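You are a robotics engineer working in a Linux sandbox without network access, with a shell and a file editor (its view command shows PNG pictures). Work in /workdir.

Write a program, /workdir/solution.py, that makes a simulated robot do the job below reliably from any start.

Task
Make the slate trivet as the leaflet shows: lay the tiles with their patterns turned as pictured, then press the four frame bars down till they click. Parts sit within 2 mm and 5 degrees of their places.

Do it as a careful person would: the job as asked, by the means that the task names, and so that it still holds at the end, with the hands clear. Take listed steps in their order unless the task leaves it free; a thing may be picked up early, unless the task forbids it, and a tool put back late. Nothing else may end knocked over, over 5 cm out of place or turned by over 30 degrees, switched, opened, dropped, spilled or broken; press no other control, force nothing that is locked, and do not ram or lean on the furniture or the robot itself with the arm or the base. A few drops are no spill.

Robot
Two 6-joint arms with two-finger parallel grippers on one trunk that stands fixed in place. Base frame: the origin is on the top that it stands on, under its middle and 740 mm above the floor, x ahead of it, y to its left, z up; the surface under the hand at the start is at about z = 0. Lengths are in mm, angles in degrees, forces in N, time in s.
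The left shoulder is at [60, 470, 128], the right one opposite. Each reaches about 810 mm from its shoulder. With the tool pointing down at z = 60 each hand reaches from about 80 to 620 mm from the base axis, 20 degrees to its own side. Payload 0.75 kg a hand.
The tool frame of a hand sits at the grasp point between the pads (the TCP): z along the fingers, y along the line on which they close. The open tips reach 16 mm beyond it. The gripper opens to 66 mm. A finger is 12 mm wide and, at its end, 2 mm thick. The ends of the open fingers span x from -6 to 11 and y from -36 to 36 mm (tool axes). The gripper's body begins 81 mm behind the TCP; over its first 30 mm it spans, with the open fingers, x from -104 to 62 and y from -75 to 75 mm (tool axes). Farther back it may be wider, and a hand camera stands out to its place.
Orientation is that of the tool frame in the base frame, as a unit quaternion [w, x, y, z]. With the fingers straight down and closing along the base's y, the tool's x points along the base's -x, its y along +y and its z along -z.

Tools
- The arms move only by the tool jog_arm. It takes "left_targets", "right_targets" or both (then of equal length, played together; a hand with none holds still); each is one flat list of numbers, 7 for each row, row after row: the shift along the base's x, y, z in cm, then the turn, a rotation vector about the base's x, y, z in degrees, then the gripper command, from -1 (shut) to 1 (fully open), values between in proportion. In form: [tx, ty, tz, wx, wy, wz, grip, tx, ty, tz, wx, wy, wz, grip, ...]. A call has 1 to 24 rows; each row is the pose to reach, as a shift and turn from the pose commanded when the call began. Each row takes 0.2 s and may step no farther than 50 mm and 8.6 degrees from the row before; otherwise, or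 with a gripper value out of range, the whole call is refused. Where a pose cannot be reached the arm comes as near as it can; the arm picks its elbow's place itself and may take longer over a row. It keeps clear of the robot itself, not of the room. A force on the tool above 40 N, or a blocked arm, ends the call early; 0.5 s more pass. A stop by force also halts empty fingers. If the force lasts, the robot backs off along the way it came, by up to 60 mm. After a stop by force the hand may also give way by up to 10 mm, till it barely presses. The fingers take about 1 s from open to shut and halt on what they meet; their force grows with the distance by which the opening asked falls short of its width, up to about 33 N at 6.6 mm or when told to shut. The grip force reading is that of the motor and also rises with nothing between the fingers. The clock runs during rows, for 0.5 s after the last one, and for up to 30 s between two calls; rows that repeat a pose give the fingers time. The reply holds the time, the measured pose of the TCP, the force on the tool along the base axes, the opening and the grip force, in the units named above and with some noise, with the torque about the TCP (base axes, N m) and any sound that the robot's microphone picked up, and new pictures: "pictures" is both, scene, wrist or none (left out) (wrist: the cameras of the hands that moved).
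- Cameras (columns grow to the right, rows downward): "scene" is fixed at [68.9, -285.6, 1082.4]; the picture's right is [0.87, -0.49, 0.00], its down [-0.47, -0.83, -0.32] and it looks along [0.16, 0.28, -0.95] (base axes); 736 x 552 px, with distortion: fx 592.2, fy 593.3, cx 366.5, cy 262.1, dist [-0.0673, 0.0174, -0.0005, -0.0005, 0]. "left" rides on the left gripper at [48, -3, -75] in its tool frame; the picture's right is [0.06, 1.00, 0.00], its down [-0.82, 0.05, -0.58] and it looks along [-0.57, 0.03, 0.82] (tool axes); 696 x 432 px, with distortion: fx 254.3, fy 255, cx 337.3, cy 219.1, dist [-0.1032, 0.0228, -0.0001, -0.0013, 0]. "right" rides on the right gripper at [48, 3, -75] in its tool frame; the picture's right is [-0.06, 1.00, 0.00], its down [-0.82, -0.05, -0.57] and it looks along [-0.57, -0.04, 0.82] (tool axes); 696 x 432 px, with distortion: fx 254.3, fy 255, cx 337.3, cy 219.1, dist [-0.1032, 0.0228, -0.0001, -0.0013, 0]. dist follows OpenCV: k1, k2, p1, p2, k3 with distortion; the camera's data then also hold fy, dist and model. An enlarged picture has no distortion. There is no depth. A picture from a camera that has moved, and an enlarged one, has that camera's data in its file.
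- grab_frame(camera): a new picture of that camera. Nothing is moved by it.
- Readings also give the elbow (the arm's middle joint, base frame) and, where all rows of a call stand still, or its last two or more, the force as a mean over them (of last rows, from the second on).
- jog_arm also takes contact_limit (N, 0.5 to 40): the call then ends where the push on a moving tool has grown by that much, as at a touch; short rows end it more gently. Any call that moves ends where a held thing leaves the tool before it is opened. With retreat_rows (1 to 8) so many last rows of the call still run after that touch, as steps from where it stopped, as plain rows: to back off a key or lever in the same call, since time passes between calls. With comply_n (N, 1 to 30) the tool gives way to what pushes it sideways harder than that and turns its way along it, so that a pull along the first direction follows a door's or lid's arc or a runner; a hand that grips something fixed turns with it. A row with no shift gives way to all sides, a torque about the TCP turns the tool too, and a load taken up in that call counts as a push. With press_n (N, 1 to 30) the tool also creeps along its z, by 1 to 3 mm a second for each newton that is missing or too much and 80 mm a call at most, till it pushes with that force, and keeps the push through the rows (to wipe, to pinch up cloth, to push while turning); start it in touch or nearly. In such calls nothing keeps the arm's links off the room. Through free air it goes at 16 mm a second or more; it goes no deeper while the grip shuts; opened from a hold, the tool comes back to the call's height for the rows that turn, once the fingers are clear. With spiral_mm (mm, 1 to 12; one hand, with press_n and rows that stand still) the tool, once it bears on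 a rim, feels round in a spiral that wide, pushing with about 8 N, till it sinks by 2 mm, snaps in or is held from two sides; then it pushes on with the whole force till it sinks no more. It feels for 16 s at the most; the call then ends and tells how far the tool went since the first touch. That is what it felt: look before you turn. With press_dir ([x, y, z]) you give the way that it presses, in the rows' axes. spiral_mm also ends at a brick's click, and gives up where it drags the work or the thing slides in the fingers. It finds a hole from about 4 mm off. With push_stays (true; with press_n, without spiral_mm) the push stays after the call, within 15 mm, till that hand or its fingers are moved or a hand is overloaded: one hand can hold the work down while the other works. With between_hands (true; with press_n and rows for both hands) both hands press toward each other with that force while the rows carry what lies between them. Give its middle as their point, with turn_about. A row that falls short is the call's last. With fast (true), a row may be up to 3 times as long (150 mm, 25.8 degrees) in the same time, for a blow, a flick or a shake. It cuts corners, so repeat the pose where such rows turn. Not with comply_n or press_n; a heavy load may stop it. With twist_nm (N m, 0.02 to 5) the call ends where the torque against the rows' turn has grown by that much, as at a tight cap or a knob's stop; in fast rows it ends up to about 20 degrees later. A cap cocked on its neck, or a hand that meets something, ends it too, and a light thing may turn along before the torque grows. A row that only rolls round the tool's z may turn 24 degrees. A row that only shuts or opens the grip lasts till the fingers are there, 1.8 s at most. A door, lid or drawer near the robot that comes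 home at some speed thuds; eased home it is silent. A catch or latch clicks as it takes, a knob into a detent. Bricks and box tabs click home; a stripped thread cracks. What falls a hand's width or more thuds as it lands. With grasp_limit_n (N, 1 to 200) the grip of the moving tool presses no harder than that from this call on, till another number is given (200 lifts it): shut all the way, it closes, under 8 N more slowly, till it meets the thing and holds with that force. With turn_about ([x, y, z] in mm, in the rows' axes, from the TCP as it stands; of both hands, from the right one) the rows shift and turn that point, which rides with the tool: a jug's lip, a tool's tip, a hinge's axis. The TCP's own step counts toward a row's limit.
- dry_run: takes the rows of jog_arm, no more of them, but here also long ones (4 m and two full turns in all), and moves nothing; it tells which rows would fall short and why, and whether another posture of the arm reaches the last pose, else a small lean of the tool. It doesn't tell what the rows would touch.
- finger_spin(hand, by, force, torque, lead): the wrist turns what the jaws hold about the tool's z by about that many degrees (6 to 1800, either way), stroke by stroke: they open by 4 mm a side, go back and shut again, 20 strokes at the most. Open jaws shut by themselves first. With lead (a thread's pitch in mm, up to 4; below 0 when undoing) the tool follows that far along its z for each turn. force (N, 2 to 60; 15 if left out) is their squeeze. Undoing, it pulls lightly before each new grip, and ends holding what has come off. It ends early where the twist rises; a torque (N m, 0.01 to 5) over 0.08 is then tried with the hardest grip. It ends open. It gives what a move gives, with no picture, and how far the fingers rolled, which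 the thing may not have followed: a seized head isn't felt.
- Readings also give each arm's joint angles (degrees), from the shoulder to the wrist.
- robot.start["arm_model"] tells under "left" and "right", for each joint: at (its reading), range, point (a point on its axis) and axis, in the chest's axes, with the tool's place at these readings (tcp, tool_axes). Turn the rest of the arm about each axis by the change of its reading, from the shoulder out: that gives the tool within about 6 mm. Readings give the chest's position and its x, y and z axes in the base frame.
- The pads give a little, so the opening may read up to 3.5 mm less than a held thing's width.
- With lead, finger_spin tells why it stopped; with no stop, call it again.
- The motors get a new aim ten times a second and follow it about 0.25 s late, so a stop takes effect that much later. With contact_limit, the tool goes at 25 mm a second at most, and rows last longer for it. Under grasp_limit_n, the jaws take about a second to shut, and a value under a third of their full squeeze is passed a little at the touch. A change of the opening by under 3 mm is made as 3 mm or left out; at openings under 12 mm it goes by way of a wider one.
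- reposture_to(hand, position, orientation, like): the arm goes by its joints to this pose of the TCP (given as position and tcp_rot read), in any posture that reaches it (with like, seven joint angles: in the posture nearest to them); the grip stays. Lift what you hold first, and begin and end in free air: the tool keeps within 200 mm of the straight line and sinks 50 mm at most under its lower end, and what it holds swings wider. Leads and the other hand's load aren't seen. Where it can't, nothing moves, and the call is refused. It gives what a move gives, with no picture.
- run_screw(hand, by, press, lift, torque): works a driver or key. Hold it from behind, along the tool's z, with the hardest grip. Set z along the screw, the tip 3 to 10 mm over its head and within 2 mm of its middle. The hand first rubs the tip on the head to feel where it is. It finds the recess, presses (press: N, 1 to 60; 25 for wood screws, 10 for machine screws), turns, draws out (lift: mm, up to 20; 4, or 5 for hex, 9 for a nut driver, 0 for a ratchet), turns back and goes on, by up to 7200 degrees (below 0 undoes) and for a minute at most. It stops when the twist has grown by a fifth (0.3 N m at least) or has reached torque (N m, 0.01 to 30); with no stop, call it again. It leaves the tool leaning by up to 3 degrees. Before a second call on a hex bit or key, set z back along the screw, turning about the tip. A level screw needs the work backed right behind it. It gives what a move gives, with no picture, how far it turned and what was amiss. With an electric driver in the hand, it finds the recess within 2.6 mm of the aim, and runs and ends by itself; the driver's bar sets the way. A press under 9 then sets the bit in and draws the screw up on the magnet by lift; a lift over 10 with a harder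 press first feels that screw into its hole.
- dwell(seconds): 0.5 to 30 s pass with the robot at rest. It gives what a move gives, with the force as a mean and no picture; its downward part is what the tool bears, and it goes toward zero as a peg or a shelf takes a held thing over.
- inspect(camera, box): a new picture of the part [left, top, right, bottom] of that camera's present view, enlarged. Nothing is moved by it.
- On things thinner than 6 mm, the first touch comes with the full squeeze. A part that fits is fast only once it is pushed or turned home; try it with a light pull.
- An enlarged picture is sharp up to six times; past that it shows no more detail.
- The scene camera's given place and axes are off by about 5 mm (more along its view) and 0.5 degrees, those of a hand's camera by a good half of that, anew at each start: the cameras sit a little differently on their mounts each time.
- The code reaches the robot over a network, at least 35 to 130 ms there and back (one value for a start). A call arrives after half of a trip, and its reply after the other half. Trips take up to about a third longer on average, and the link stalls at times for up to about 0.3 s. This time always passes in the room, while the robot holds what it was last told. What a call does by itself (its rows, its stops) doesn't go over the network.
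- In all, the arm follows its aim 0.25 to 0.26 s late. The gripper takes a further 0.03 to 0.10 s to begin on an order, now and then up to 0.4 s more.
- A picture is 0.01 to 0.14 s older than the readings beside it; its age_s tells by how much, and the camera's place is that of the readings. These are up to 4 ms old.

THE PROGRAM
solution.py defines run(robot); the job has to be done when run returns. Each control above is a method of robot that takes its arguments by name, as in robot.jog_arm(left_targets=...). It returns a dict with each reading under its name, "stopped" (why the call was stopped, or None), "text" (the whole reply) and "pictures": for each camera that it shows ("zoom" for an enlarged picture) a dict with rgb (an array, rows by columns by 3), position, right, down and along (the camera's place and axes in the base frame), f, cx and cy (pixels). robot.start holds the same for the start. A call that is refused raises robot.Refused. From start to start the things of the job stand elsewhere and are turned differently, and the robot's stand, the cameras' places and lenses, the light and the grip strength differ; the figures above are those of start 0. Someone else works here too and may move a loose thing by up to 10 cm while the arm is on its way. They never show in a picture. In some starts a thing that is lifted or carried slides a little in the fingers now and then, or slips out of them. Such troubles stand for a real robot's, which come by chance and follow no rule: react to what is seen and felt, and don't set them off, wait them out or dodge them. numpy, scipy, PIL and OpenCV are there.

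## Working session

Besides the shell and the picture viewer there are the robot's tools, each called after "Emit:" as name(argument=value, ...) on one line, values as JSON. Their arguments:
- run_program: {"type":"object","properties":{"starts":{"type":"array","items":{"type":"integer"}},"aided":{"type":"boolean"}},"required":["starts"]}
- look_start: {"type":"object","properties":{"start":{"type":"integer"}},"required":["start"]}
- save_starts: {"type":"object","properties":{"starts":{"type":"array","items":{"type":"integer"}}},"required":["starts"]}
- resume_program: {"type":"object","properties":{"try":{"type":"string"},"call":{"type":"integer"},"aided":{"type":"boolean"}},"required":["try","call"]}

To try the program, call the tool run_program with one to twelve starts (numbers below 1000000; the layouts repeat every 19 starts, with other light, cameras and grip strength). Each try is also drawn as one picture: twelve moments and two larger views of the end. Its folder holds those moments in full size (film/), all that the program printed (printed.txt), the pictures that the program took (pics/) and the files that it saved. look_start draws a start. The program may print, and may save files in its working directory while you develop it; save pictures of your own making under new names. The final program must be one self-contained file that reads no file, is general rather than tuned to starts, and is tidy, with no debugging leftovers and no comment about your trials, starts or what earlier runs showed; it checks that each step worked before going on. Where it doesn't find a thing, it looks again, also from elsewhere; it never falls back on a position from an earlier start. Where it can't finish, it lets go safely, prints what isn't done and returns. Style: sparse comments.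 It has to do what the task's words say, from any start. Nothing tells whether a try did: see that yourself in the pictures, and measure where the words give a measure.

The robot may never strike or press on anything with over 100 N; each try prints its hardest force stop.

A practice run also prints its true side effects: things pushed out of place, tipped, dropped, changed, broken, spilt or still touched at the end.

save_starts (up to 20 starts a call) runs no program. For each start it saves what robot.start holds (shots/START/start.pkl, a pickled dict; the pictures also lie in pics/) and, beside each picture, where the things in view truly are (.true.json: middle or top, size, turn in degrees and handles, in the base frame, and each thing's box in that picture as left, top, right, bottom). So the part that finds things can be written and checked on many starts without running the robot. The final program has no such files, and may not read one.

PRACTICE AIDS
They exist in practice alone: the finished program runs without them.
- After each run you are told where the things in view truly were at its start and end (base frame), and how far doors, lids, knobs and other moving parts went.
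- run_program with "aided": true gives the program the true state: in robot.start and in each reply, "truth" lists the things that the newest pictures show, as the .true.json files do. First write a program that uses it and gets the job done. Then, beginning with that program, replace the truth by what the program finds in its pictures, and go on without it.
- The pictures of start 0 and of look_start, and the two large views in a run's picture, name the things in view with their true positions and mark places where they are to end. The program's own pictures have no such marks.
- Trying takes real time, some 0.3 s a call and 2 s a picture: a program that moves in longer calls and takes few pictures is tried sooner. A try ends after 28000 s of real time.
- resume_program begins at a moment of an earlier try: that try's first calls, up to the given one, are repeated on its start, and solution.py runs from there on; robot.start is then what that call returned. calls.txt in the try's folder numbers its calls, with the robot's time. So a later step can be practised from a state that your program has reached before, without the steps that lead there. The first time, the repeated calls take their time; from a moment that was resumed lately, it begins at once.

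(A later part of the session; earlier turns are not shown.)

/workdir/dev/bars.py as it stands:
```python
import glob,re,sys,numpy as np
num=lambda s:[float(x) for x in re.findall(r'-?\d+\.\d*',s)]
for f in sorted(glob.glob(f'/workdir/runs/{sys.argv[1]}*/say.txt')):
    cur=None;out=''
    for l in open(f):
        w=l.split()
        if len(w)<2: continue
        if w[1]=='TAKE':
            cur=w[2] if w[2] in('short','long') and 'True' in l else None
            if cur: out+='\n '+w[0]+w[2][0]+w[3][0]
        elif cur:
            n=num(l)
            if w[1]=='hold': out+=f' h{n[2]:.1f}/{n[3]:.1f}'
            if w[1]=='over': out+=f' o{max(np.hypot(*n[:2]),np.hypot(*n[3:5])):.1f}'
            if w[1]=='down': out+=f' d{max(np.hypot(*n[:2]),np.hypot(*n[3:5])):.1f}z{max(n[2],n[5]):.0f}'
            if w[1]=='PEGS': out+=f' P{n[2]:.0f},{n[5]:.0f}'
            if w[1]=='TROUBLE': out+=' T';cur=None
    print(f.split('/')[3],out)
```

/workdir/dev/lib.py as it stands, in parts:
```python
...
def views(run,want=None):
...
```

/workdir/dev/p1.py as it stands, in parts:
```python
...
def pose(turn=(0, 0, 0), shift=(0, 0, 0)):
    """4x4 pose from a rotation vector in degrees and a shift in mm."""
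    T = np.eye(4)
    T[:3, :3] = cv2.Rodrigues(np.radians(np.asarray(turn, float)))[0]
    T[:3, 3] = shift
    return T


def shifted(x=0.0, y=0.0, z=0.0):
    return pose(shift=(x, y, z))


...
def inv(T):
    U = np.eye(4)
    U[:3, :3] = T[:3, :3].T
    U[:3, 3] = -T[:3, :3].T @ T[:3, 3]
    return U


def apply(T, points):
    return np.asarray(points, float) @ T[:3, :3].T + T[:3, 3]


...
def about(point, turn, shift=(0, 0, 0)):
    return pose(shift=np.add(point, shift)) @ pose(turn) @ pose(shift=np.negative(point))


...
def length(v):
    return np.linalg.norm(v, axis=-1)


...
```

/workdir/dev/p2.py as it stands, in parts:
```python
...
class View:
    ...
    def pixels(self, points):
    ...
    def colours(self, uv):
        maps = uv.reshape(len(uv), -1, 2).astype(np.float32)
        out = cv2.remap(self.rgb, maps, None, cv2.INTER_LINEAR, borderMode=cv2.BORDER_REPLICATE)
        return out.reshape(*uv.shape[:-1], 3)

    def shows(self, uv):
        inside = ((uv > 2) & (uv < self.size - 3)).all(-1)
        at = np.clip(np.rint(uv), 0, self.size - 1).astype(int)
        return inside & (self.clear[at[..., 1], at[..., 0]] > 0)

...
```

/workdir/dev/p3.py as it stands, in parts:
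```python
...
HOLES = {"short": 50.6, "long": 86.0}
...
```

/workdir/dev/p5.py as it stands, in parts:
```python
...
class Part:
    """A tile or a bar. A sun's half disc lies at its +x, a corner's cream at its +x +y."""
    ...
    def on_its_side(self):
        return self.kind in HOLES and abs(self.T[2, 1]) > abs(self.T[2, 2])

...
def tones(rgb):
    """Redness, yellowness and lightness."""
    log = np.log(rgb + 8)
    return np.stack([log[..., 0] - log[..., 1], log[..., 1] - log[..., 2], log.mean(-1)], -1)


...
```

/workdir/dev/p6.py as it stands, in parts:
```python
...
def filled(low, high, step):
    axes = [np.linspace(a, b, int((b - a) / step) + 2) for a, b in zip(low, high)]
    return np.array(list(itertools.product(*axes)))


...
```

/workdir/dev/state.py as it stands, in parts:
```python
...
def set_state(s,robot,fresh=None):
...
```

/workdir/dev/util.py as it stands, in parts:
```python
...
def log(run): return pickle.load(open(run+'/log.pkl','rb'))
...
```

View /workdir/start0/pics/000_scene.png

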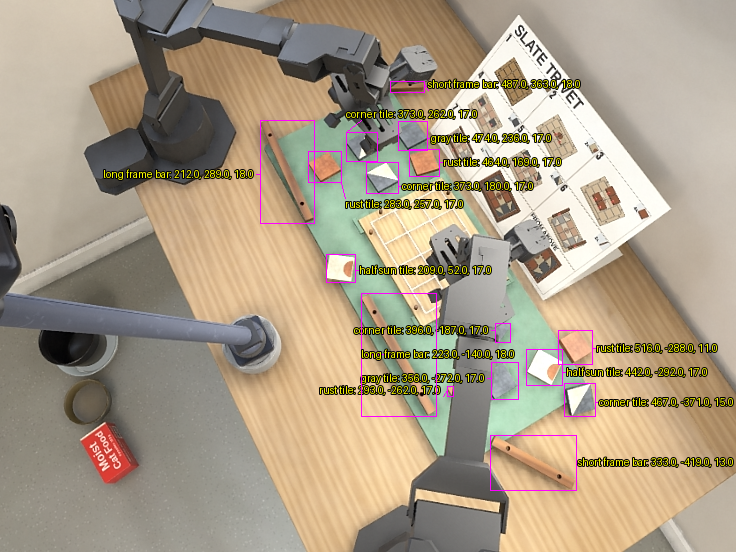

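```bash
cd /workdir/runs; ls; cat 016*/printed.txt | head -40; cat 016*/say.txt | head -40; cd ../dev; python3 bars.py 015 | head -80
```

```text
002_start1
003_start7
004_start7
005_start10
006_start10
007_start10
008_start3
009_start3
010_start6
011_start15
012_start15
013_start15
013_start4
014_start0
014_start1
014_start2
014_start3
015_start19
015_start20
015_start21
015_start25
015_start26
015_start30
015_start31
015_start32
016_start20
(-0.3 0.8 26.7)(0.2 -0.1 21.4)(1.0 0.6 19.2)(-1.0 0.6 13.9)+(-0.5 0.3 13.7) > (0.5 0.2 9.1) 10N ~ (1.0 0.1 8.7) 5N ~ (0.2 -0.9 5.1) 0N
(-0.2 0.6 28.0)(-0.2 0.4 20.6)(-0.7 -0.3 18.2)(-0.0 0.4 15.4) > (2.3 0.5 10.8) 4N ~ (2.5 0.8 8.2) -1N ~ (2.9 1.5 8.4) -0N ~ (2.4 -0.9 8.7) -0N
(-0.3 1.0 32.2)(-0.3 1.4 19.5)(-0.4 0.2 16.3)(1.1 -0.2 17.8)+(-0.1 -0.3 13.3) > (0.3 0.2 7.1) 4N
(-0.4 1.4 32.7)(-0.6 -0.1 20.3)(0.2 -0.4 18.0)(0.5 0.1 15.8) > (0.5 0.8 9.8) 3N ~ (0.1 0.4 5.6) 0N
(-2.0 0.6 29.9)(0.9 1.0 21.9)(0.4 1.3 18.8)(-0.6 -1.0 15.2)+(-0.3 -0.2 12.4) > (0.0 -0.2 4.2) -0N
(1.0 0.5 29.3)(-0.6 -0.3 22.8)(-1.0 -0.0 17.5)(-0.2 1.3 13.2)+(0.9 0.6 12.7)+(-0.0 -0.0 12.5) > (0.2 0.0 9.0) 6N ~ (0.2 -0.4 4.3) -0N
(-1.7 2.0 28.2)(0.7 0.1 22.1)(-0.0 0.9 17.8)(-0.1 -0.7 16.4)+(-0.7 0.2 13.2)+(0.6 0.0 12.8) > (0.8 -0.7 5.0) 1N
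(0.1 0.3 27.8)(-0.5 1.2 23.6)(1.0 1.3 18.0)(0.2 -0.3 12.7) > (0.8 -0.4 8.3) 6N ~ (0.7 -0.7 4.8) 0N
[959]   hold 0.84 19 [ 0.    0.39 -0.04 -0.09 -0.02 -0.4 ] [0.4  1.01 0.13 0.15 0.1  0.66] 15.6
[959]   base 0.99 123 [-0.    0.   -0.02  0.45  0.49  0.24] [0.25 0.21 0.08 0.13 0.17 0.34]
[971]   hold 0.79 19 [ 0.01  3.02 -0.   -0.25 -0.04 -2.32] [0.4  1.   0.14 0.17 0.1  0.65] 15.6
[971]   base 0.99 125 [-0.04 -0.   -0.02  0.32  0.03  0.17] [0.24 0.21 0.08 0.12 0.17 0.34]
[982]   hold 0.83 23 [-0.01  3.89 -0.14  0.31 -0.11 -3.15] [0.4  0.8  0.11 0.25 0.08 0.54] 15.6
[982]   base 0.95 130 [ 0.14  0.12 -0.08 -0.    0.21 -0.08] [0.23 0.21 0.08 0.13 0.18 0.36]
[992]   hold 0.84 25 [-0.06  5.75 -0.33 -0.62 -0.06 -3.59] [0.4  0.67 0.1  0.27 0.08 0.48] 15.6
[992]   base 0.93 126 [ 0.22  0.02 -0.15  0.06  0.6  -0.14] [0.23 0.2  0.08 0.13 0.16 0.34]
[1001]   hold 0.89 27 [ 0.14  4.36  0.25 -1.54  0.1  -3.59] [0.4  0.56 0.09 0.3  0.08 0.45] 15.6
[1001]   base 0.94 124 [ 0.23  0.13  0.05  0.27  1.09 -0.34] [0.24 0.19 0.1  0.18 0.17 0.38]
[1010]   hold 0.93 28 [ 0.04  0.51  0.04 -0.23  0.03 -0.63] [0.4  0.53 0.08 0.29 0.08 0.41] 15.6
[1010]   base 0.92 133 [0.06 0.05 0.06 0.44 0.66 0.02] [0.19 0.2  0.11 0.13 0.28 0.41]
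[1021]   hold 0.97 30 [-0.08  2.74 -0.22 -0.93 -0.12 -1.35] [0.4  0.46 0.08 0.29 0.08 0.39] 15.6
[1021]   base 0.94 128 [ 0.09 -0.01  0.1   0.69  0.99 -0.04] [0.23 0.19 0.1  0.19 0.24 0.43]
[1031]   hold 0.93 30 [ 0.09  0.16  0.11  0.01  0.05 -0.58] [0.4  0.48 0.08 0.31 0.08 0.39] 15.6
[1031]   base 0.92 138 [-0.06 -0.05  0.07  0.76  0.36  0.36] [0.18 0.18 0.11 0.13 0.28 0.37]
015_start19 
 [492]sr h-0.7/-0.3 h0.3/-0.0 o1.1 d1.0z4 P2,3 P1,2
 [525]sl h-0.6/0.1 h0.1/-0.0 o2.0 h0.2/-0.0 o1.8 h0.2/-0.0 o1.1 d0.3z5 P2,2 P1,1
 [562]lr h2.7/-0.5 h-2.7/-0.1 o1.5 h0.2/0.0 o1.6 h0.2/0.1 o0.5 d1.1z12 d0.7z11 P3,2 P1,1
 [606]ll T
 [614]ll T
 [619]ll h-0.7/-0.1 h-0.5/-0.1 o3.2 h0.0/0.0 o1.1 d0.7z4 P1,-1 P-0,-2
015_start20 
 [630]sr h2.3/-0.4 h-0.1/0.0 o1.6 h-3.0/0.6 o1.6 h0.5/-0.1 o1.5 T
 [785]sr
 [788]sl
 [806]sl h-0.5/0.3 h0.6/0.1 o1.1 d0.7z4 P2,3 P1,2 T
 [876]ll h-0.2/-0.2 h0.7/-0.1 o1.9 h-0.1/0.1 o1.3 h1.8/0.0 o1.2 d0.9z8 d1.1z6 P2,1 P1,0
 [942]lr h0.2/0.1 h0.1/-0.0 o1.7 h0.1/-0.1 o1.6 h0.2/-0.0 o1.6 P12,13 P-5,-6 P-10,-10 P-10,-10 P-8,-9
015_start21 
 [526]sl h1.1/-0.0 h-1.1/-0.2 o1.3 h0.1/-0.1 o1.5 h-0.8/0.0 o1.7 P1,3 P0,2
 [560]sr h-0.8/0.1 h-0.9/0.1 o1.7 h0.2/-0.1 o0.5 d1.2z10 d0.7z2 P1,3 P0,2
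 [602]lr h-0.7/-0.8 h-0.3/-0.1 o1.0 d1.9z7 d2.0z4 P2,2 P1,1
 [641]ll h-0.2/0.5 h-0.4/-0.1 o1.0 d0.4z12 d0.6z12 h-0.0/-0.4 o1.4 h0.3/0.0 o0.3 d0.5z12 d0.8z13 P1,2 P0,1
015_start25 
 [564]sl h-0.7/0.1 h-1.0/-0.1 o1.1 d0.5z10 d0.9z9 h0.2/0.1 o0.8 d0.5z10 d0.4z9 h-0.1/-0.1 o1.5 P2,2 P1,1
 [626]sr h0.2/0.0 h0.8/-0.0 o1.3 d0.5z6 P2,2 P1,1
 [655]lr
 [657]ll h3.5/0.3 h0.1/0.0 o0.8 d1.0z12 d1.2z13 h0.6/-0.1 o0.8 d2.1z14 d2.6z15 h1.6/-0.1 o2.0 P13,12 P4,-1 P2,-2
 [732]ll h0.3/-0.1 h0.2/0.0 o1.0 d1.3z11 d1.3z11 h0.3/0.1 o1.6 h-0.5/-0.0 o0.2 d0.8z12 d1.3z13 P-0,3 P-0,1
015_start26 
 [565]sl h1.1/0.1 h-1.3/-0.2 o0.3 d0.3z6 P2,2 P1,1
 [593]sr h-0.1/-0.4 h0.2/0.0 o0.7 d0.8z3 P2,3 P2,3 P1,2
 [644]ll h-2.0/-0.6 h2.1/0.3 o0.7 d0.8z10 d0.8z5 P2,2 P1,1
 [678]ll h-0.5/-0.1 h1.1/0.2 o1.8 h-0.1/-0.1 o1.6 h-0.2/-0.0 o0.4 d1.0z13 d1.7z12 P11,4 P2,2 P1,1
015_start30 
 [515]sl h1.4/0.5 h-0.2/-0.1 o1.8 h-1.8/-0.3 o2.0 h0.9/0.1 o1.4 P2,2 P1,1
 [551]sr h0.6/-0.0 h-0.4/0.0 o0.6 d1.9z7 P2,2 P1,2
 [586]lr h0.4/-0.0 h1.5/-0.2 o2.6 h-1.5/0.1 o0.7 d1.0z13 d1.5z13 h1.4/-0.1 o1.7 P4,9 P2,2 P0,1
 [645]lr h0.5/0.3 h0.1/-0.4 o0.8 d2.2z11 d2.1z10 h1.0/-0.1 o0.6 d1.3z14 d1.6z14 h1.1/0.1 o2.5 P-1,1 P-2,0
015_start31 
 [587]sr h-0.2/0.1 h-0.1/-0.1 o0.7 d0.7z5 P2,3 P1,2
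 [640]sl h-0.6/0.1 h-0.3/-0.0 o0.8 d0.5z4 P2,3 P1,2
 [670]ll h1.1/0.3 h-0.3/0.1 o2.2 h-3.1/0.2 o1.0 d1.6z15 d1.4z14 h1.6/-0.5 o1.3 P8,10 P3,-1 P2,-2
 [742]ll h1.0/0.1 h-0.1/0.0 o1.2 d0.7z13 d1.0z13 h0.7/-0.1 o0.8 d1.5z13 d2.2z2 P2,2 P1,1
015_start32 
 [508]sl
 [519]sr h1.2/0.1 h-1.3/0.2 o0.6 d0.4z5 P2,2 P0,1
 [550]sl T
 [564]sl h-0.5/-0.1 h-0.0/-0.1 o1.6 h-0.0/0.1 o0.5 d1.0z5 P3,2 P1,1
 [707]ll T
```

```bash
cd /workdir/dev; cat util.py; python3 - <<'E'
import pickle,numpy as np
L=pickle.load(open('/workdir/runs/016_start20/log.pkl','rb'))
for i,(n,k,r) in enumerate(L):
    if 'right_force' in r: print(955+i,n,np.round(r['right_position'],1),np.round(r['right_force'],0),r.get('stopped'),r.get('heard'))
E
```

```text
import json,pickle,glob,os,numpy as np,cv2
from PIL import Image
np.set_printoptions(precision=2,suppress=True,linewidth=170)
def pic(path):
    d=json.load(open(path[:-4]+'.json')); d={k:(np.array(v) if isinstance(v,list) else v) for k,v in d.items()}
    d['rgb']=np.array(Image.open(path).convert('RGB')); return d
def log(run): return pickle.load(open(run+'/log.pkl','rb'))
def save(name,im): Image.fromarray(np.clip(im,0,255).astype(np.uint8)).save('/workdir/tmp/'+name+'.png')
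def tile(ims,cols):
    h=max(i.shape[0] for i in ims);w=max(i.shape[1] for i in ims);rows=-(-len(ims)//cols)
    o=np.zeros((h*rows,w*cols,3),np.uint8)
    for n,i in enumerate(ims): o[n//cols*h:n//cols*h+i.shape[0],n%cols*w:n%cols*w+i.shape[1]]=np.clip(i,0,255)
    return o
def frames(run):
    L=log(run);g={}
    for f in sorted(glob.glob(run+'/pics/*.png')): g.setdefault(int(os.path.basename(f).split('_')[0]),[]).append(f)
    ks=sorted(g);out=[];j=0
    for i,(n,k,r) in enumerate(L):
        if 'left_position' in r: last=r
        if r['pictures']:
            out.append((i,n,k,last,{os.path.basename(f)[:-4].split('_')[1]:f for f in g[ks[j]]}));j+=1
    return out
955 start [368.1 -36.2  62.4] [ 2.  2. -0.] None None
956 jog_arm [367.5 -38.1  64. ] [ 1.  2. -1.] None None
957 jog_arm [367.7 -37.2  77.8] [ 1.  1. -1.] None None
958 jog_arm [367.5 -37.8  74. ] [ 2.  3. -0.] None None
960 jog_arm [367.  -37.5  68.7] [0. 1. 0.] None None
961 jog_arm [366.7 -36.6  66.7] [-0. -0.  1.] None None
962 jog_arm [365.8 -38.   61.3] [-0.  0.  1.] None None
963 jog_arm [366.2 -37.7  60.9] [-3. -3.  0.] None None
964 jog_arm [366.8 -37.   56.4] [-0. -0. 10.] None None
965 jog_arm [367.2 -36.6  55.9] [-4. -6.  5.] None None
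966 jog_arm [367.5 -37.8  52.3] [-2. -2.  0.] None None
967 jog_arm [367.4 -37.8  54.4] [-1. -1. -1.] None None
968 jog_arm [367.2 -37.7  65.3] [ 1.  2. -0.] None None
969 jog_arm [365.  -37.9  70.6] [-0. -1. -1.] None None
970 jog_arm [367.5 -37.6  73.2] [ 3.  3. -0.] None None
972 jog_arm [366.5 -37.9  68.1] [ 3.  4. -1.] None None
973 jog_arm [366.6 -38.6  65.5] [ 2.  0. -1.] None None
974 jog_arm [366.5 -37.8  63. ] [-0. -1.  1.] None None
975 jog_arm [367.6 -36.   58.8] [ 1. -0.  4.] None None
976 jog_arm [367.5 -35.7  56.1] [-2. -1. -1.] None None
977 jog_arm [367.  -34.9  56.3] [-2. -3. -0.] None None
978 jog_arm [368.8 -36.7  56.5] [-2. -2. -0.] None None
979 jog_arm [370.1 -36.5  58.2] [-1. -2. -1.] None None
980 jog_arm [370.7 -35.9  69.9] [ 3.  3. -1.] None None
981 jog_arm [367.4 -38.9  77.2] [-1. -1. -1.] None None
983 jog_arm [365.5 -39.2  67.2] [ 3.  3. -0.] None None
984 jog_arm [366.5 -40.1  64.2] [ 2.  3. -1.] None None
985 jog_arm [367.7 -39.2  65.8] [-3. -2.  0.] None None
986 jog_arm [367.1 -40.1  61. ] [ 0. -0.  1.] None None
987 jog_arm [367.  -39.5  55. ] [1. 0. 4.] None None
988 jog_arm [366.5 -39.6  55.4] [ 0. -0. -1.] None None
989 jog_arm [364.9 -39.1  63. ] [ 1.  4. -3.] None None
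990 jog_arm [368.2 -40.5  71.4] [-0. -0. -2.] None None
991 jog_arm [367.5 -39.6  75.6] [ 2.  2. -1.] None None
993 jog_arm [366.6 -42.5  67. ] [ 3.  3. -1.] None None
994 jog_arm [367.2 -42.2  65.1] [ 1.  2. -1.] None None
995 jog_arm [367.4 -41.8  63.1] [-1. -0.  0.] None None
996 jog_arm [367.1 -41.4  57.2] [-0.  0.  3.] None None
997 jog_arm [367.  -42.   53.1] [-1. -0.  0.] None None
998 jog_arm [367.3 -41.9  52.6] [ 2.  2. -1.] None None
999 jog_arm [367.2 -41.6  65.2] [ 2.  2. -0.] None None
1000 jog_arm [366.2 -43.2  74.1] [-0. -0. -0.] None None
1002 jog_arm [366.1 -42.2  69.4] [ 2.  3. -0.] None None
1003 jog_arm [365.8 -42.6  66.6] [0. 0. 0.] None None
1004 jog_arm [366.9 -44.6  62.7] [ 0. -0.  1.] None None
1005 jog_arm [366.9 -43.8  59.8] [-2. -3.  2.] None None
1006 jog_arm [366.8 -43.4  51.4] [ 1. -1. -0.] None None
1007 jog_arm [367.5 -42.7  51.3] [ 0. -1.  1.] None None
1008 jog_arm [366.8 -43.4  61. ] [1. 1. 0.] None None
1009 jog_arm [367.9 -42.9  76.1] [ 2.  3. -0.] None None
1011 jog_arm [366.3 -44.1  70.2] [0. 0. 1.] None None
1012 jog_arm [365.9 -44.3  64.9] [1. 1. 1.] None None
1013 jog_arm [365.1 -42.8  60.6] [-2. -2.  1.] None None
1014 jog_arm [366.7 -42.5  60.3] [0. 1. 2.] None None
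1015 jog_arm [366.2 -43.4  59.8] [-0.  1. -0.] None None
1016 jog_arm [366.3 -43.1  56.2] [-1. -0.  6.] None None
1017 jog_arm [366.7 -43.4  51.6] [-0.  0. -0.] None None
1018 jog_arm [366.7 -43.6  52. ] [ 0.  1. -3.] None None
1019 jog_arm [368.6 -44.6  63.1] [ 2.  1. -1.] None None
1020 jog_arm [365.1 -43.6  72.6] [-0. -0. -2.] None None
1022 jog_arm [366.4 -44.   68.8] [ 3.  3. -2.] None None
1023 jog_arm [365.1 -44.3  64.9] [ 1.  2. -1.] None None
1024 jog_arm [366.7 -45.2  63.4] [-0.  1.  1.] None None
1025 jog_arm [365.4 -45.   59.9] [-2. -2. -1.] None None
1026 jog_arm [366.4 -44.1  59.5] [-2. -2.  0.] None None
1027 jog_arm [366.9 -44.4  51.8] [0. 0. 1.] None None
1028 jog_arm [366.7 -44.6  52.2] [-0. -2. -1.] None None
1029 jog_arm [367.4 -44.5  61.5] [2. 2. 0.] None None
1030 jog_arm [367.2 -45.1  74.3] [ 1.  1. -2.] None None
1032 jog_arm [364.5 -44.2  70.5] [-1. -1.  0.] None None
1033 jog_arm [365.2 -43.2  65.1] [0. 0. 1.] None None
1034 jog_arm [366.2 -44.6  59.5] [-2. -1.  2.] None None
1035 jog_arm [366.8 -44.2  55.1] [-2. -2.  6.] None None
1036 jog_arm [366.9 -44.6  51.8] [-0. -1.  0.] None None
1037 jog_arm [367.1 -44.6  52.1] [ 1.  1. -1.] None None
1038 jog_arm [367.1 -44.2  62.5] [-0.  2. -1.] None None
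```

```bash
cd /workdir/dev; cat s1.py; cat > c1.py <<'E'
from lib import *
import sys
def redness(v,p):
    up=p.T[2,:3];ax=1 if p.on_its_side() else 2;s=np.sign(up[ax])
    pts=filled(-p.size/2*0.9*np.array([1,.5,.5]),p.size/2*0.9*np.array([1,.5,.5]),4);pts[:,ax]=s*p.size[ax]/2
    uv=v.pixels(apply(inv(v.pose)@p.T,pts));seen=v.shows(uv)
    if seen.mean()<0.4: return None
    t=tones(v.colours(uv))[seen]
    return np.percentile(t,(25,50,75),axis=0)
for run in sorted(glob.glob('/workdir/runs/015_*')):
    S=pickle.load(open(run+'/states.pkl','rb'))
    print(run)
    for v in views(run,['check']):
        j=set_state(S[v.n['index']],None)
        hand=(v.pose@inv(v.n['eye']))[:3,3]
        bars=[p for p in j.parts if p.kind in HOLES and length(p.T[:2,3]-hand[:2])<30 and hand[2]>60]
        for p in bars:
            r=redness(v,p)
            q=Part(p.kind,shifted(z=-12)@about((0,0,0),(0,0,180))@p.T);r2=redness(v,q)
            print(v.n['index'],p.kind,p.T[:3,3],r[:,0],r[1,1:],'' if r2 is None else (r2[:,0],r2[1,1:]))
E
python3 c1.py
```

```text
from lib import *
import time,sys
ims=[]
for run in sys.argv[1:]:
    d=run='/workdir/runs/'+run;start=int(d.split('start')[1])
    V=[v for v in views(run,['survey']) if v.dist is None][:16];R=V[0].n['placed']
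    t=time.time();P=parts_in(V,R);print(run,start,len(P),'time',round(time.time()-t,1))
    odd,thin,best=proposals.dbg;ims.append(np.stack([odd*255,thin*255,best*120],-1))
    tr=truth(start);o=-R[:3,3];off=o+np.median([min((t["centre"]-p.T[:3,3]-o for t in tr),key=length) for p in P],0);print('offset',off,-R[:3,3]);used=[]
    for p in P:
        c=p.T[:3,3]+off;t=min(tr,key=lambda t:length(t['centre']-c));used.append(t);e=c-t['centre']
        dy=wrap(heading(p.T)-t['yaw']-90*(p.kind=='short'),{'sun':360,'corner':360,'rust':90,'gray':90}.get(p.kind,180))
        if p.kind!=NAMES[t['name']] or length(e)>6 or abs(min(lean(p.T),180-lean(p.T))-t['tilt'])>5 or abs(wrap(dy,90))>4: print('  ',p.kind,NAMES[t['name']],t['centre'],round(p.score,2),e,round(dy),round(lean(p.T)),t['tilt'])
        elif p.kind in('sun','corner'): print(p.kind[0],round(dy/90)%4,end=' ')
    print('missed',[(t['name'],t['centre']) for t in tr if t not in used])
save('a',half(tile(ims,2),1.25))
/workdir/runs/015_start19
517 short [   0.14 -114.28    8.5 ] [0.27 0.29 0.3 ] [0.23 5.06] 
525 short [   0.  -114.4    6. ] [0.27 0.29 0.3 ] [0.23 4.95] 
553 short [ -0.33 114.46   7.96] [0.31 0.33 0.34] [0.26 4.85] 
562 short [  0.  114.4   6. ] [0.31 0.33 0.34] [0.27 4.72] 
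596 long [-87.89   0.12   8.32] [0.28 0.31 0.33] [0.24 5.05] 
606 long [-88.45   0.     6.  ] [0.28 0.31 0.33] [0.24 4.98] 
648 long [88.5  -0.29  6.38] [0.34 0.35 0.36] [0.32 4.76] 
660 long [88.45  0.    6.  ] [0.34 0.35 0.36] [0.31 4.78] 
/workdir/runs/015_start20
658 short [   0.  -114.4    8. ] [0.33 0.35 0.36] [0.5  4.64] 
829 short [ -0.19 114.82   8.43] [0.3  0.33 0.38] [0.29 4.89] 
837 short [  0.  114.4   6. ] [0.31 0.33 0.38] [0.29 4.92] 
868 short [   0.11 -114.14    8.19] [0.28 0.3  0.31] [0.32 4.87] 
876 short [   0.  -114.4    6. ] [0.28 0.3  0.31] [0.32 4.88] 
906 long [-87.89   0.24   7.87] [0.3  0.31 0.33] [0.28 5.  ] 
915 long [-88.45   0.     6.  ] [0.29 0.3  0.33] [0.27 5.02] 
970 long [85.86 -0.21 18.51] [0.25 0.26 0.27] [0.26 4.88] 
983 long [88.75 -1.74  0.47] [0.17 0.18 0.19] [0.34 5.09] (array([-0.03,  0.35,  0.39]), array([0.29, 4.95]))
996 long [87.04  0.   -4.17] [0.17 0.17 0.18] [0.34 5.05] (array([-0.03,  0.32,  0.4 ]), array([0.26, 4.89]))
1013 long [86.98 -0.02 -4.16] [0.17 0.18 0.19] [0.34 4.95] (array([-0.03,  0.31,  0.4 ]), array([0.26, 4.78]))
1024 long [87.3  -0.11 -2.95] [0.17 0.17 0.18] [0.34 5.12] (array([-0.01,  0.38,  0.4 ]), array([0.33, 4.95]))
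/workdir/runs/015_start21
552 short [  0.03 114.09   8.07] [0.34 0.36 0.37] [0.36 4.88] 
560 short [  0.  114.4   6. ] [0.34 0.36 0.37] [0.36 4.83] 
594 short [  -0.   -113.86    8.09] [0.32 0.33 0.34] [0.34 4.86] 
602 short [   0.  -114.4    6. ] [0.32 0.33 0.34] [0.34 4.85] 
628 long [-88.19   0.05   7.97] [0.32 0.33 0.35] [0.36 4.88] 
641 long [-88.45   0.     6.  ] [0.32 0.33 0.34] [0.36 4.94] 
680 long [87.93 -0.58  7.74] [0.34 0.35 0.36] [0.35 4.94] 
692 long [88.45  0.    6.  ] [0.34 0.35 0.37] [0.36 4.88] 
/workdir/runs/015_start25
598 short [ -0.35 113.87   8.14] [0.21 0.24 0.27] [0.15 5.02] 
606 short [  0.  114.4   6. ] [0.21 0.24 0.27] [0.17 5.05] 
647 short [  -0.15 -114.58    8.18] [0.28 0.29 0.3 ] [0.28 5.  ] 
655 short [   0.  -114.4    6. ] [0.28 0.29 0.3 ] [0.28 5.  ] 
691 long [-87.79  -3.47  18.24] [0.18 0.27 0.29] [0.23 5.15] 
700 long [-88.15  -1.24   7.46] [0.19 0.27 0.29] [0.23 5.03] 
712 long [-88.45   0.     6.  ] [0.18 0.27 0.29] [0.22 5.06] 
771 long [87.76  0.73  7.17] [0.23 0.24 0.25] [0.19 4.98] 
783 long [88.45  0.    6.  ] [0.23 0.24 0.25] [0.19 5.05] 
/workdir/runs/015_start26
585 short [ -0.   114.03   8.09] [0.3  0.31 0.32] [0.3  4.85] 
593 short [  0.  114.4   6. ] [0.3  0.31 0.32] [0.3  4.95] 
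620 short [  -0.23 -114.64    8.4 ] [0.27 0.29 0.3 ] [0.24 5.04] 
632 short [  -0.09 -114.04    8.18] [0.27 0.29 0.3 ] [0.24 5.07] 
644 short [   0.  -114.4    6. ] [0.27 0.29 0.3 ] [0.24 5.07] 
669 long [-88.34   0.05   7.89] [0.29 0.3  0.31] [0.3 5. ] 
678 long [-88.45   0.     6.  ] [0.29 0.3  0.31] [0.3  4.94] 
711 long [87.94  0.05 13.43] [0.28 0.29 0.31] [0.27 4.87] 
722 long [88.2  -0.19  8.16] [0.31 0.32 0.33] [0.31 4.85] 
733 long [88.45  0.    6.  ] [0.31 0.32 0.33] [0.31 4.87] 
/workdir/runs/015_start30
543 short [  0.35 113.98   8.13] [0.23 0.24 0.25] [0.22 4.93] 
551 short [  0.  114.4   6. ] [0.23 0.24 0.25] [0.23 4.96] 
576 short [   0.14 -114.42    7.93] [0.29 0.3  0.31] [0.24 5.01] 
586 short [   0.  -114.4    6. ] [0.29 0.3  0.31] [0.24 5.04] 
622 long [-87.94  -0.36  12.34] [0.31 0.32 0.34] [0.27 5.05] 
633 long [-88.18   0.11   7.79] [0.31 0.33 0.34] [0.29 5.06] 
645 long [-88.45   0.     6.  ] [0.31 0.33 0.34] [0.29 5.03] 
681 long [89.01  0.24  6.31] [0.32 0.33 0.35] [0.26 4.86] 
694 long [88.45  0.    6.  ] [0.32 0.34 0.35] [0.27 4.82] 
/workdir/runs/015_start31
613 short [  -0.13 -113.82    8.4 ] [0.28 0.3  0.32] [0.3  4.83] 
622 short [   0.  -114.4    6. ] [0.28 0.3  0.32] [0.3  4.91] 
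662 short [ -0.12 114.21   8.53] [0.28 0.3  0.33] [0.27 4.89] 
670 short [  0.  114.4   6. ] [0.28 0.29 0.33] [0.27 4.94] 
702 long [-91.85  -0.11  15.11] [0.31 0.32 0.33] [0.29 4.95] 
712 long [-87.55   1.04   7.13] [0.25 0.27 0.3 ] [0.24 5.1 ] 
722 long [-88.45   0.     6.  ] [0.25 0.27 0.3 ] [0.24 5.1 ] (array([0.09, 0.15, 0.24]), array([0.23, 5.26]))
775 long [88.56 -0.22  8.16] [0.31 0.32 0.34] [0.31 4.91] (array([0.23, 0.38, 0.4 ]), array([0.32, 4.33]))
784 long [88.45  0.    6.  ] [0.31 0.32 0.35] [0.31 4.91] 
/workdir/runs/015_start32
542 short [  -0.45 -114.12    8.04] [0.33 0.34 0.35] [0.34 4.91] 
550 short [   0.  -114.4    6. ] [0.32 0.34 0.35] [0.34 4.91] 
587 short [ -0.09 114.2    8.58] [0.29 0.31 0.33] [0.26 5.04] 
595 short [  0.  114.4   6. ] [0.29 0.32 0.33] [0.26 5.  ] 
633 long [84.51 -4.73  4.05] [0.2  0.21 0.22] [0.34 5.11] 
638 long [86.04 -1.39  1.45] [0.2  0.21 0.21] [0.34 5.12] 
657 long [85.31 -1.88  5.93] [0.2  0.21 0.22] [0.34 5.05] 
662 long [85.92 -4.95  2.19] [0.2  0.21 0.22] [0.34 5.01] 
667 long [85.02 -2.69  5.89] [0.2  0.21 0.22] [0.34 5.07] 
672 long [87.22  0.19 -4.75] [0.2  0.21 0.22] [0.34 5.17] 
683 long [87.35  0.21 -4.7 ] [0.2  0.21 0.22] [0.34 5.11] 
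694 long [87.4   0.09 -4.77] [0.2  0.2  0.22] [0.34 5.19] 
707 long [87.4   0.18 -4.72] [0.2  0.21 0.22] [0.34 5.1 ] 
```

```bash
cd /workdir/runs/015_start32; grep -v "^\[[0-9]*\]   " say.txt | cut -c1-220
```

```text
[2] fingers left 1.0 [-44.42  -0.98  92.94]
[4] fingers right 1.0 [-41.6    1.73  90.45]
[19] errors [  0.08   1.02  -1.57  -0.04  -0.81   0.05  -0.17  -0.22  -0.2   -0.04   0.01  -0.55   1.11   0.87  -0.02   0.03   0.35 -13.34   1.93  -0.09] [-289.04  -50.74  -21.93]
[33] errors [  1.     0.58  -0.45  -4.16  -1.6    1.13   0.08   0.     0.02  -0.26  -0.03  -1.52  -0.27   1.9   -0.03  -0.02   0.08 -12.66   3.59   0.57] [-288.58  -47.81  -21.51]
[60] survey 16 Counter({'long': 1})
[60] TAKE sun left 0.7 [  6.42 194.35  -3.8 ] 1 grasp [0. 0. 0.] [0. 0. 0.] 59.0 to [ 0. 26.  5.] True
[73] TROUBLE the left arm was stopped: stopped in row 1 (left hand): the held thing left the tool; the commanded pose is now the measured one
[79] found again sun [-0.92 26.5   6.37] [-0.11 -0.11] 3 26
[83] SEAT sun [ 0. 26.] [-4.82 -0.01 -1.58] [-0.15 -0.7   1.42] [-0.64 -0.58  3.39  3.45]
[93] SEAT sun [ 0. 26.] [-0.72 -0.39 -0.06] [-0.25  0.47 -0.23] [-0.69 -0.36 -0.09  0.24]
[93] TAKE sun right 2.1 [ 129.53 -333.51  -10.35] 17 grasp [0. 0. 0.] [0. 0. 0.] 59.0 to [  0. -26.   5.] True
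[126] SEAT sun [  0. -26.] [0.7  4.84 0.08] [-1.72  0.52  1.  ] [-1.34  2.71 -0.75  3.3 ]
[138] SEAT sun [  0. -26.] [0.47 1.75 0.17] [ 0.01 -0.46 -0.77] [-1.71 -0.24 -1.31  0.16]
[138] TAKE rust right 1.0 [ -75.57 -278.93   -3.38] 1 grasp [0. 0. 0.] [0. 0. 0.] 59.0 to [-52. -26.   5.] True
[168] SEAT rust [-52. -26.] [-0.41  0.29 -0.03] [0.33 0.09 0.1 ] [ 0.4   0.05  0.15 -0.19]
[168] TAKE rust right 1.7 [  78.91 -259.13   -4.17] 0 grasp [-7.85  7.85 89.75] [0.  0.  0.5] 59.0 to [ 52. -26.   5.] True
[196] SEAT rust [ 52. -26.] [0.3  0.62 0.24] [-3.01  3.46  3.54] [3.16 3.67 3.41 3.92]
[208] SEAT rust [ 52. -26.] [-0.67  0.85  0.2 ] [ 0.56 -0.19 -0.21] [-0.28  0.43 -0.85 -0.14]
[208] TAKE rust left 4.4 [-210.27  174.46  -11.19] 12 grasp [0. 0. 0.] [0. 0. 0.] 59.0 to [-52.  26.   5.] True
[240] SEAT rust [-52.  26.] [-0.4   0.41 -0.08] [0.27 0.53 0.32] [ 0.67  0.33  0.32 -0.02]
[240] TAKE rust left 5.1 [109.19 170.15  -5.81] 1 grasp [-15.69   0.   179.32] [-6.   0.   0.5] 59.0 to [52. 26.  5.] True
[274] SEAT rust [52. 26.] [-0.28 -3.93 -0.05] [3.17 0.52 1.89] [0.35 0.12 3.64 3.41]
[286] SEAT rust [52. 26.] [-0.05 -0.45 -0.06] [-0.31 -0.49  0.06] [-0.1  -0.15  0.27  0.23]
[286] TAKE gray right 1.0 [ -52.08 -174.32   -7.37] 2 grasp [ 0.  0. 90.] [0. 0. 0.] 59.0 to [  0. -78.   5.] True
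[313] SEAT gray [  0. -78.] [ 0.28 -0.35 -0.02] [-0.08 -0.35  0.16] [-0.11  0.13  0.18  0.42]
[313] TAKE gray left 2.3 [108.66 263.33  -5.87] 2 grasp [  0. -10.   0.] [0.  0.  0.5] 59.0 to [ 0. 78.  5.] True
[340] SEAT gray [ 0. 78.] [-0.02 -0.16  0.41] [ 0.1  -0.08 -0.02] [-0.1   0.03 -0.08  0.05]
[340] TAKE corner left 3.9 [-112.2   209.22   -5.92] 1 grasp [ 0.  0. 90.] [0. 0. 0.] 59.0 to [52. 78.  5.] True
[372] SEAT corner [52. 78.] [-0.23  0.3  -0.01] [0.51 0.23 0.46] [0.24 0.43 0.49 0.68]
[372] TAKE corner left 4.0 [-147.1   -68.18   -8.35] 2 grasp [  0.   0. 180.] [0. 0. 0.] 59.0 to [-52.  78.   5.] True
[406] SEAT corner [-52.  78.] [-0.45 -0.46 -0.16] [-0.55  0.21 -0.31] [-0.69 -0.3  -0.31  0.07]
[406] TAKE corner right 4.6 [  -3.16 -279.     -5.49] 2 grasp [ 0.  0. 90.] [0. 0. 0.] 59.0 to [-52. -78.   5.] True
[437] SEAT corner [-52. -78.] [0.51 0.18 0.12] [-0.7   0.36 -0.29] [-0.43 -0.   -0.59 -0.15]
[437] TAKE corner right 4.5 [   1.23 -404.51  -16.88] 1 grasp [0. 0. 0.] [0. 0. 0.] 59.0 to [ 52. -78.   5.] True
[468] SEAT corner [ 52. -78.] [ 0.2   0.29 -0.13] [ 0.67  0.35 -0.25] [-0.45 -0.21 -0.29 -0.05]
[473] SEAT rust [ 52. -26.] [0.42 0.01 0.54] [-0.35 -0.15 -0.12] [-0.3  -0.29  0.06  0.06]
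[477] SEAT sun [  0. -26.] [0.1  0.93 0.11] [ 0.15 -0.59  0.08] [-0.36  0.42 -0.27  0.51]
[483] SEAT gray [  0. -78.] [-0.03  1.08 -0.07] [-0.61 -0.44 -0.24] [ 0.23  0.2  -0.68 -0.7 ]
[488] SEAT rust [-52. -26.] [-0.4   0.39 -0.11] [ 0.5  -0.35  0.07] [ 0.4   0.06  0.07 -0.26]
[496] SEAT rust [-52.  26.] [-0.41  0.39 -0.09] [0.36 0.41 0.29] [ 0.62  0.28  0.3  -0.04]
[500] SEAT sun [ 0. 26.] [-0.09 -0.45  0.06] [-0.38  0.48  0.05] [-0.17  0.2  -0.1   0.28]
[504] SEAT rust [52. 26.] [-0.41 -0.13 -0.04] [-0.25 -0.53 -0.28] [-0.16 -0.51 -0.05 -0.4 ]
[508] SEAT gray [ 0. 78.] [-0.26 -0.48 -0.04] [ 0.47 -0.37 -0.05] [-0.36  0.04 -0.15  0.25]
[508] TAKE short left 1.3 [ 22.32 386.57  -8.38] 8 grasp [0. 0. 0.] [-12.6   0.    0. ] 28.0 to [  0.  114.4   6. ] True
[519] found again short [ 55.12 468.11 -16.55] [32.48 82.84] 2 57
[519] TAKE short right 1.4 [  -5.67 -337.12   -3.04] 2 grasp [0. 0. 0.] [-12.6   0.    0. ] 28.0 to [   0.  -114.4    6. ] True
[542] PEGS short [-0.45  0.06  2.03 -0.45  0.5   2.05]
[550] PEGS short [-0.02  0.15  0.47 -0.02  0.3   1.06]
[550] TAKE short left 2.1 [ 55.12 468.11 -16.55] 2 grasp [0. 0. 0.] [-12.6   0.    0. ] 28.0 to [  0.  114.4   6. ] True
[561] TROUBLE the left arm was stopped: stopped in row 20 (left hand): the held thing left the tool; the commanded pose is now the measured one
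[564] found again short [ 15.67 191.1   -3.7 ] [ 7.28 51.88] 1 69
[564] TAKE short left 0.3 [ 15.67 191.1   -3.7 ] 1 grasp [0. 0. 0.] [-12.6   0.    0. ] 28.0 to [  0.  114.4   6. ] True
[587] PEGS short [-0.09 -0.21  2.66 -0.09 -0.19  2.5 ]
[595] PEGS short [ 0.02 -0.38  1.33  0.02 -0.35  1.32]
[595] TAKE long right 20.2 [-205.15  -47.14  -14.5 ] 1 grasp [ 0. 30.  0.] [48.   0.   1.5] 23.0 to [-150.  -20.   -4.] False
[630] survey 16 Counter()
[630] TROUBLE no long piece can be reached
[633] PEGS long [-3.34 -4.69 -4.3  -4.53 -4.76  0.39]
[633] TROUBLE a bar is not on its pegs
[636] found again long [85.37 -3.44  6.17] [0.86 1.28] 9 43
[638] PEGS long [-1.33 -1.45 -7.66 -3.49 -1.33 -1.43]
[638] TROUBLE a bar is not on its pegs
[641] found again long [83.88  2.63  7.23] [-2.16  4.02] 13 49
[641] TAKE long left 24.5 [83.88  2.63  7.23] 13 grasp [ 0. 10.  0.] [110.5   0.    0.5] 23.0 to [-150.   60.   -4.] False
[650] TROUBLE the left arm was stopped: stopped in row 3 (left hand): the force on the tool passed its limit at 51 N (the readings are from after the stop); the commanded pose is now the measured one
[655] found again long [85.31 -1.88  5.93] [-1.98 -1.8 ] 7 38
[657] TROUBLE a laid bar is not to be seen
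[660] found again long [85.27 -3.07  6.19] [-0.03 -1.19] 8 40
[662] PEGS long [-2.49 -4.95 -3.89 -2.57 -4.95 -3.73]
[662] TROUBLE a bar is not on its pegs
[665] found again long [85.02 -2.69  5.89] [-0.9   2.26] 6 43
[667] TROUBLE a laid bar is not to be seen
[670] found again long [85.4  -1.49  1.39] [0.38 1.2 ] 11 58
[672] PEGS long [ -1.16   0.19 -10.91  -1.3    0.19 -10.58]
[683] PEGS long [ -1.05   0.21 -10.94  -1.15   0.21 -10.45]
[694] PEGS long [ -1.03   0.09 -10.89  -1.06   0.09 -10.65]
[707] PEGS long [ -1.     0.18 -10.93  -1.1    0.18 -10.51]
[707] TAKE long left 4.0 [-169.55  274.46   -5.97] 1 grasp [ 0. 10.  0.] [48.   0.   0.5] 28.0 to [-88.45   0.     6.  ] True
[717] TROUBLE the left arm was stopped: stopped in row 11 (left hand): the held thing left the tool; the commanded pose is now the measured one
[720] found again long [-152.71  212.23   -4.93] [-5.9  46.25] 1 71
[724] SEAT corner [-52.  78.] [-0.63 -0.65 -0.08] [-0.37  0.15  0.38] [-0.16  0.39  0.36  0.91]
[728] SEAT rust [-52.  26.] [-0.72  0.55 -0.13] [0.39 0.38 0.27] [ 0.81  0.2   0.35 -0.26]
[732] SEAT rust [-52. -26.] [-0.22  0.32 -0.04] [ 0.38 -0.38  0.13] [ 0.36  0.17  0.09 -0.09]
[736] SEAT corner [-52. -78.] [ 0.55 -0.69  0.01] [-0.51  0.45  0.84] [0.32 0.79 0.9  1.37]
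[740] SEAT gray [  0. -78.] [-0.36 -1.12  0.07] [-0.46 -0.34  0.16] [-0.16 -0.47  0.78  0.48]
[744] SEAT corner [ 52. -78.] [-0.45 -0.38  0.16] [0.51 0.43 0.51] [0.86 0.54 0.48 0.16]
[749] SEAT corner [52. 78.] [-0.79  0.48 -0.03] [0.38 0.1  0.01] [-0.53  0.14 -0.12  0.54]
[754] SEAT gray [ 0. 78.] [-0.67  0.53  0.03] [ 0.47 -0.43  0.05] [-0.01 -0.45  0.55  0.11]
[756] END
```

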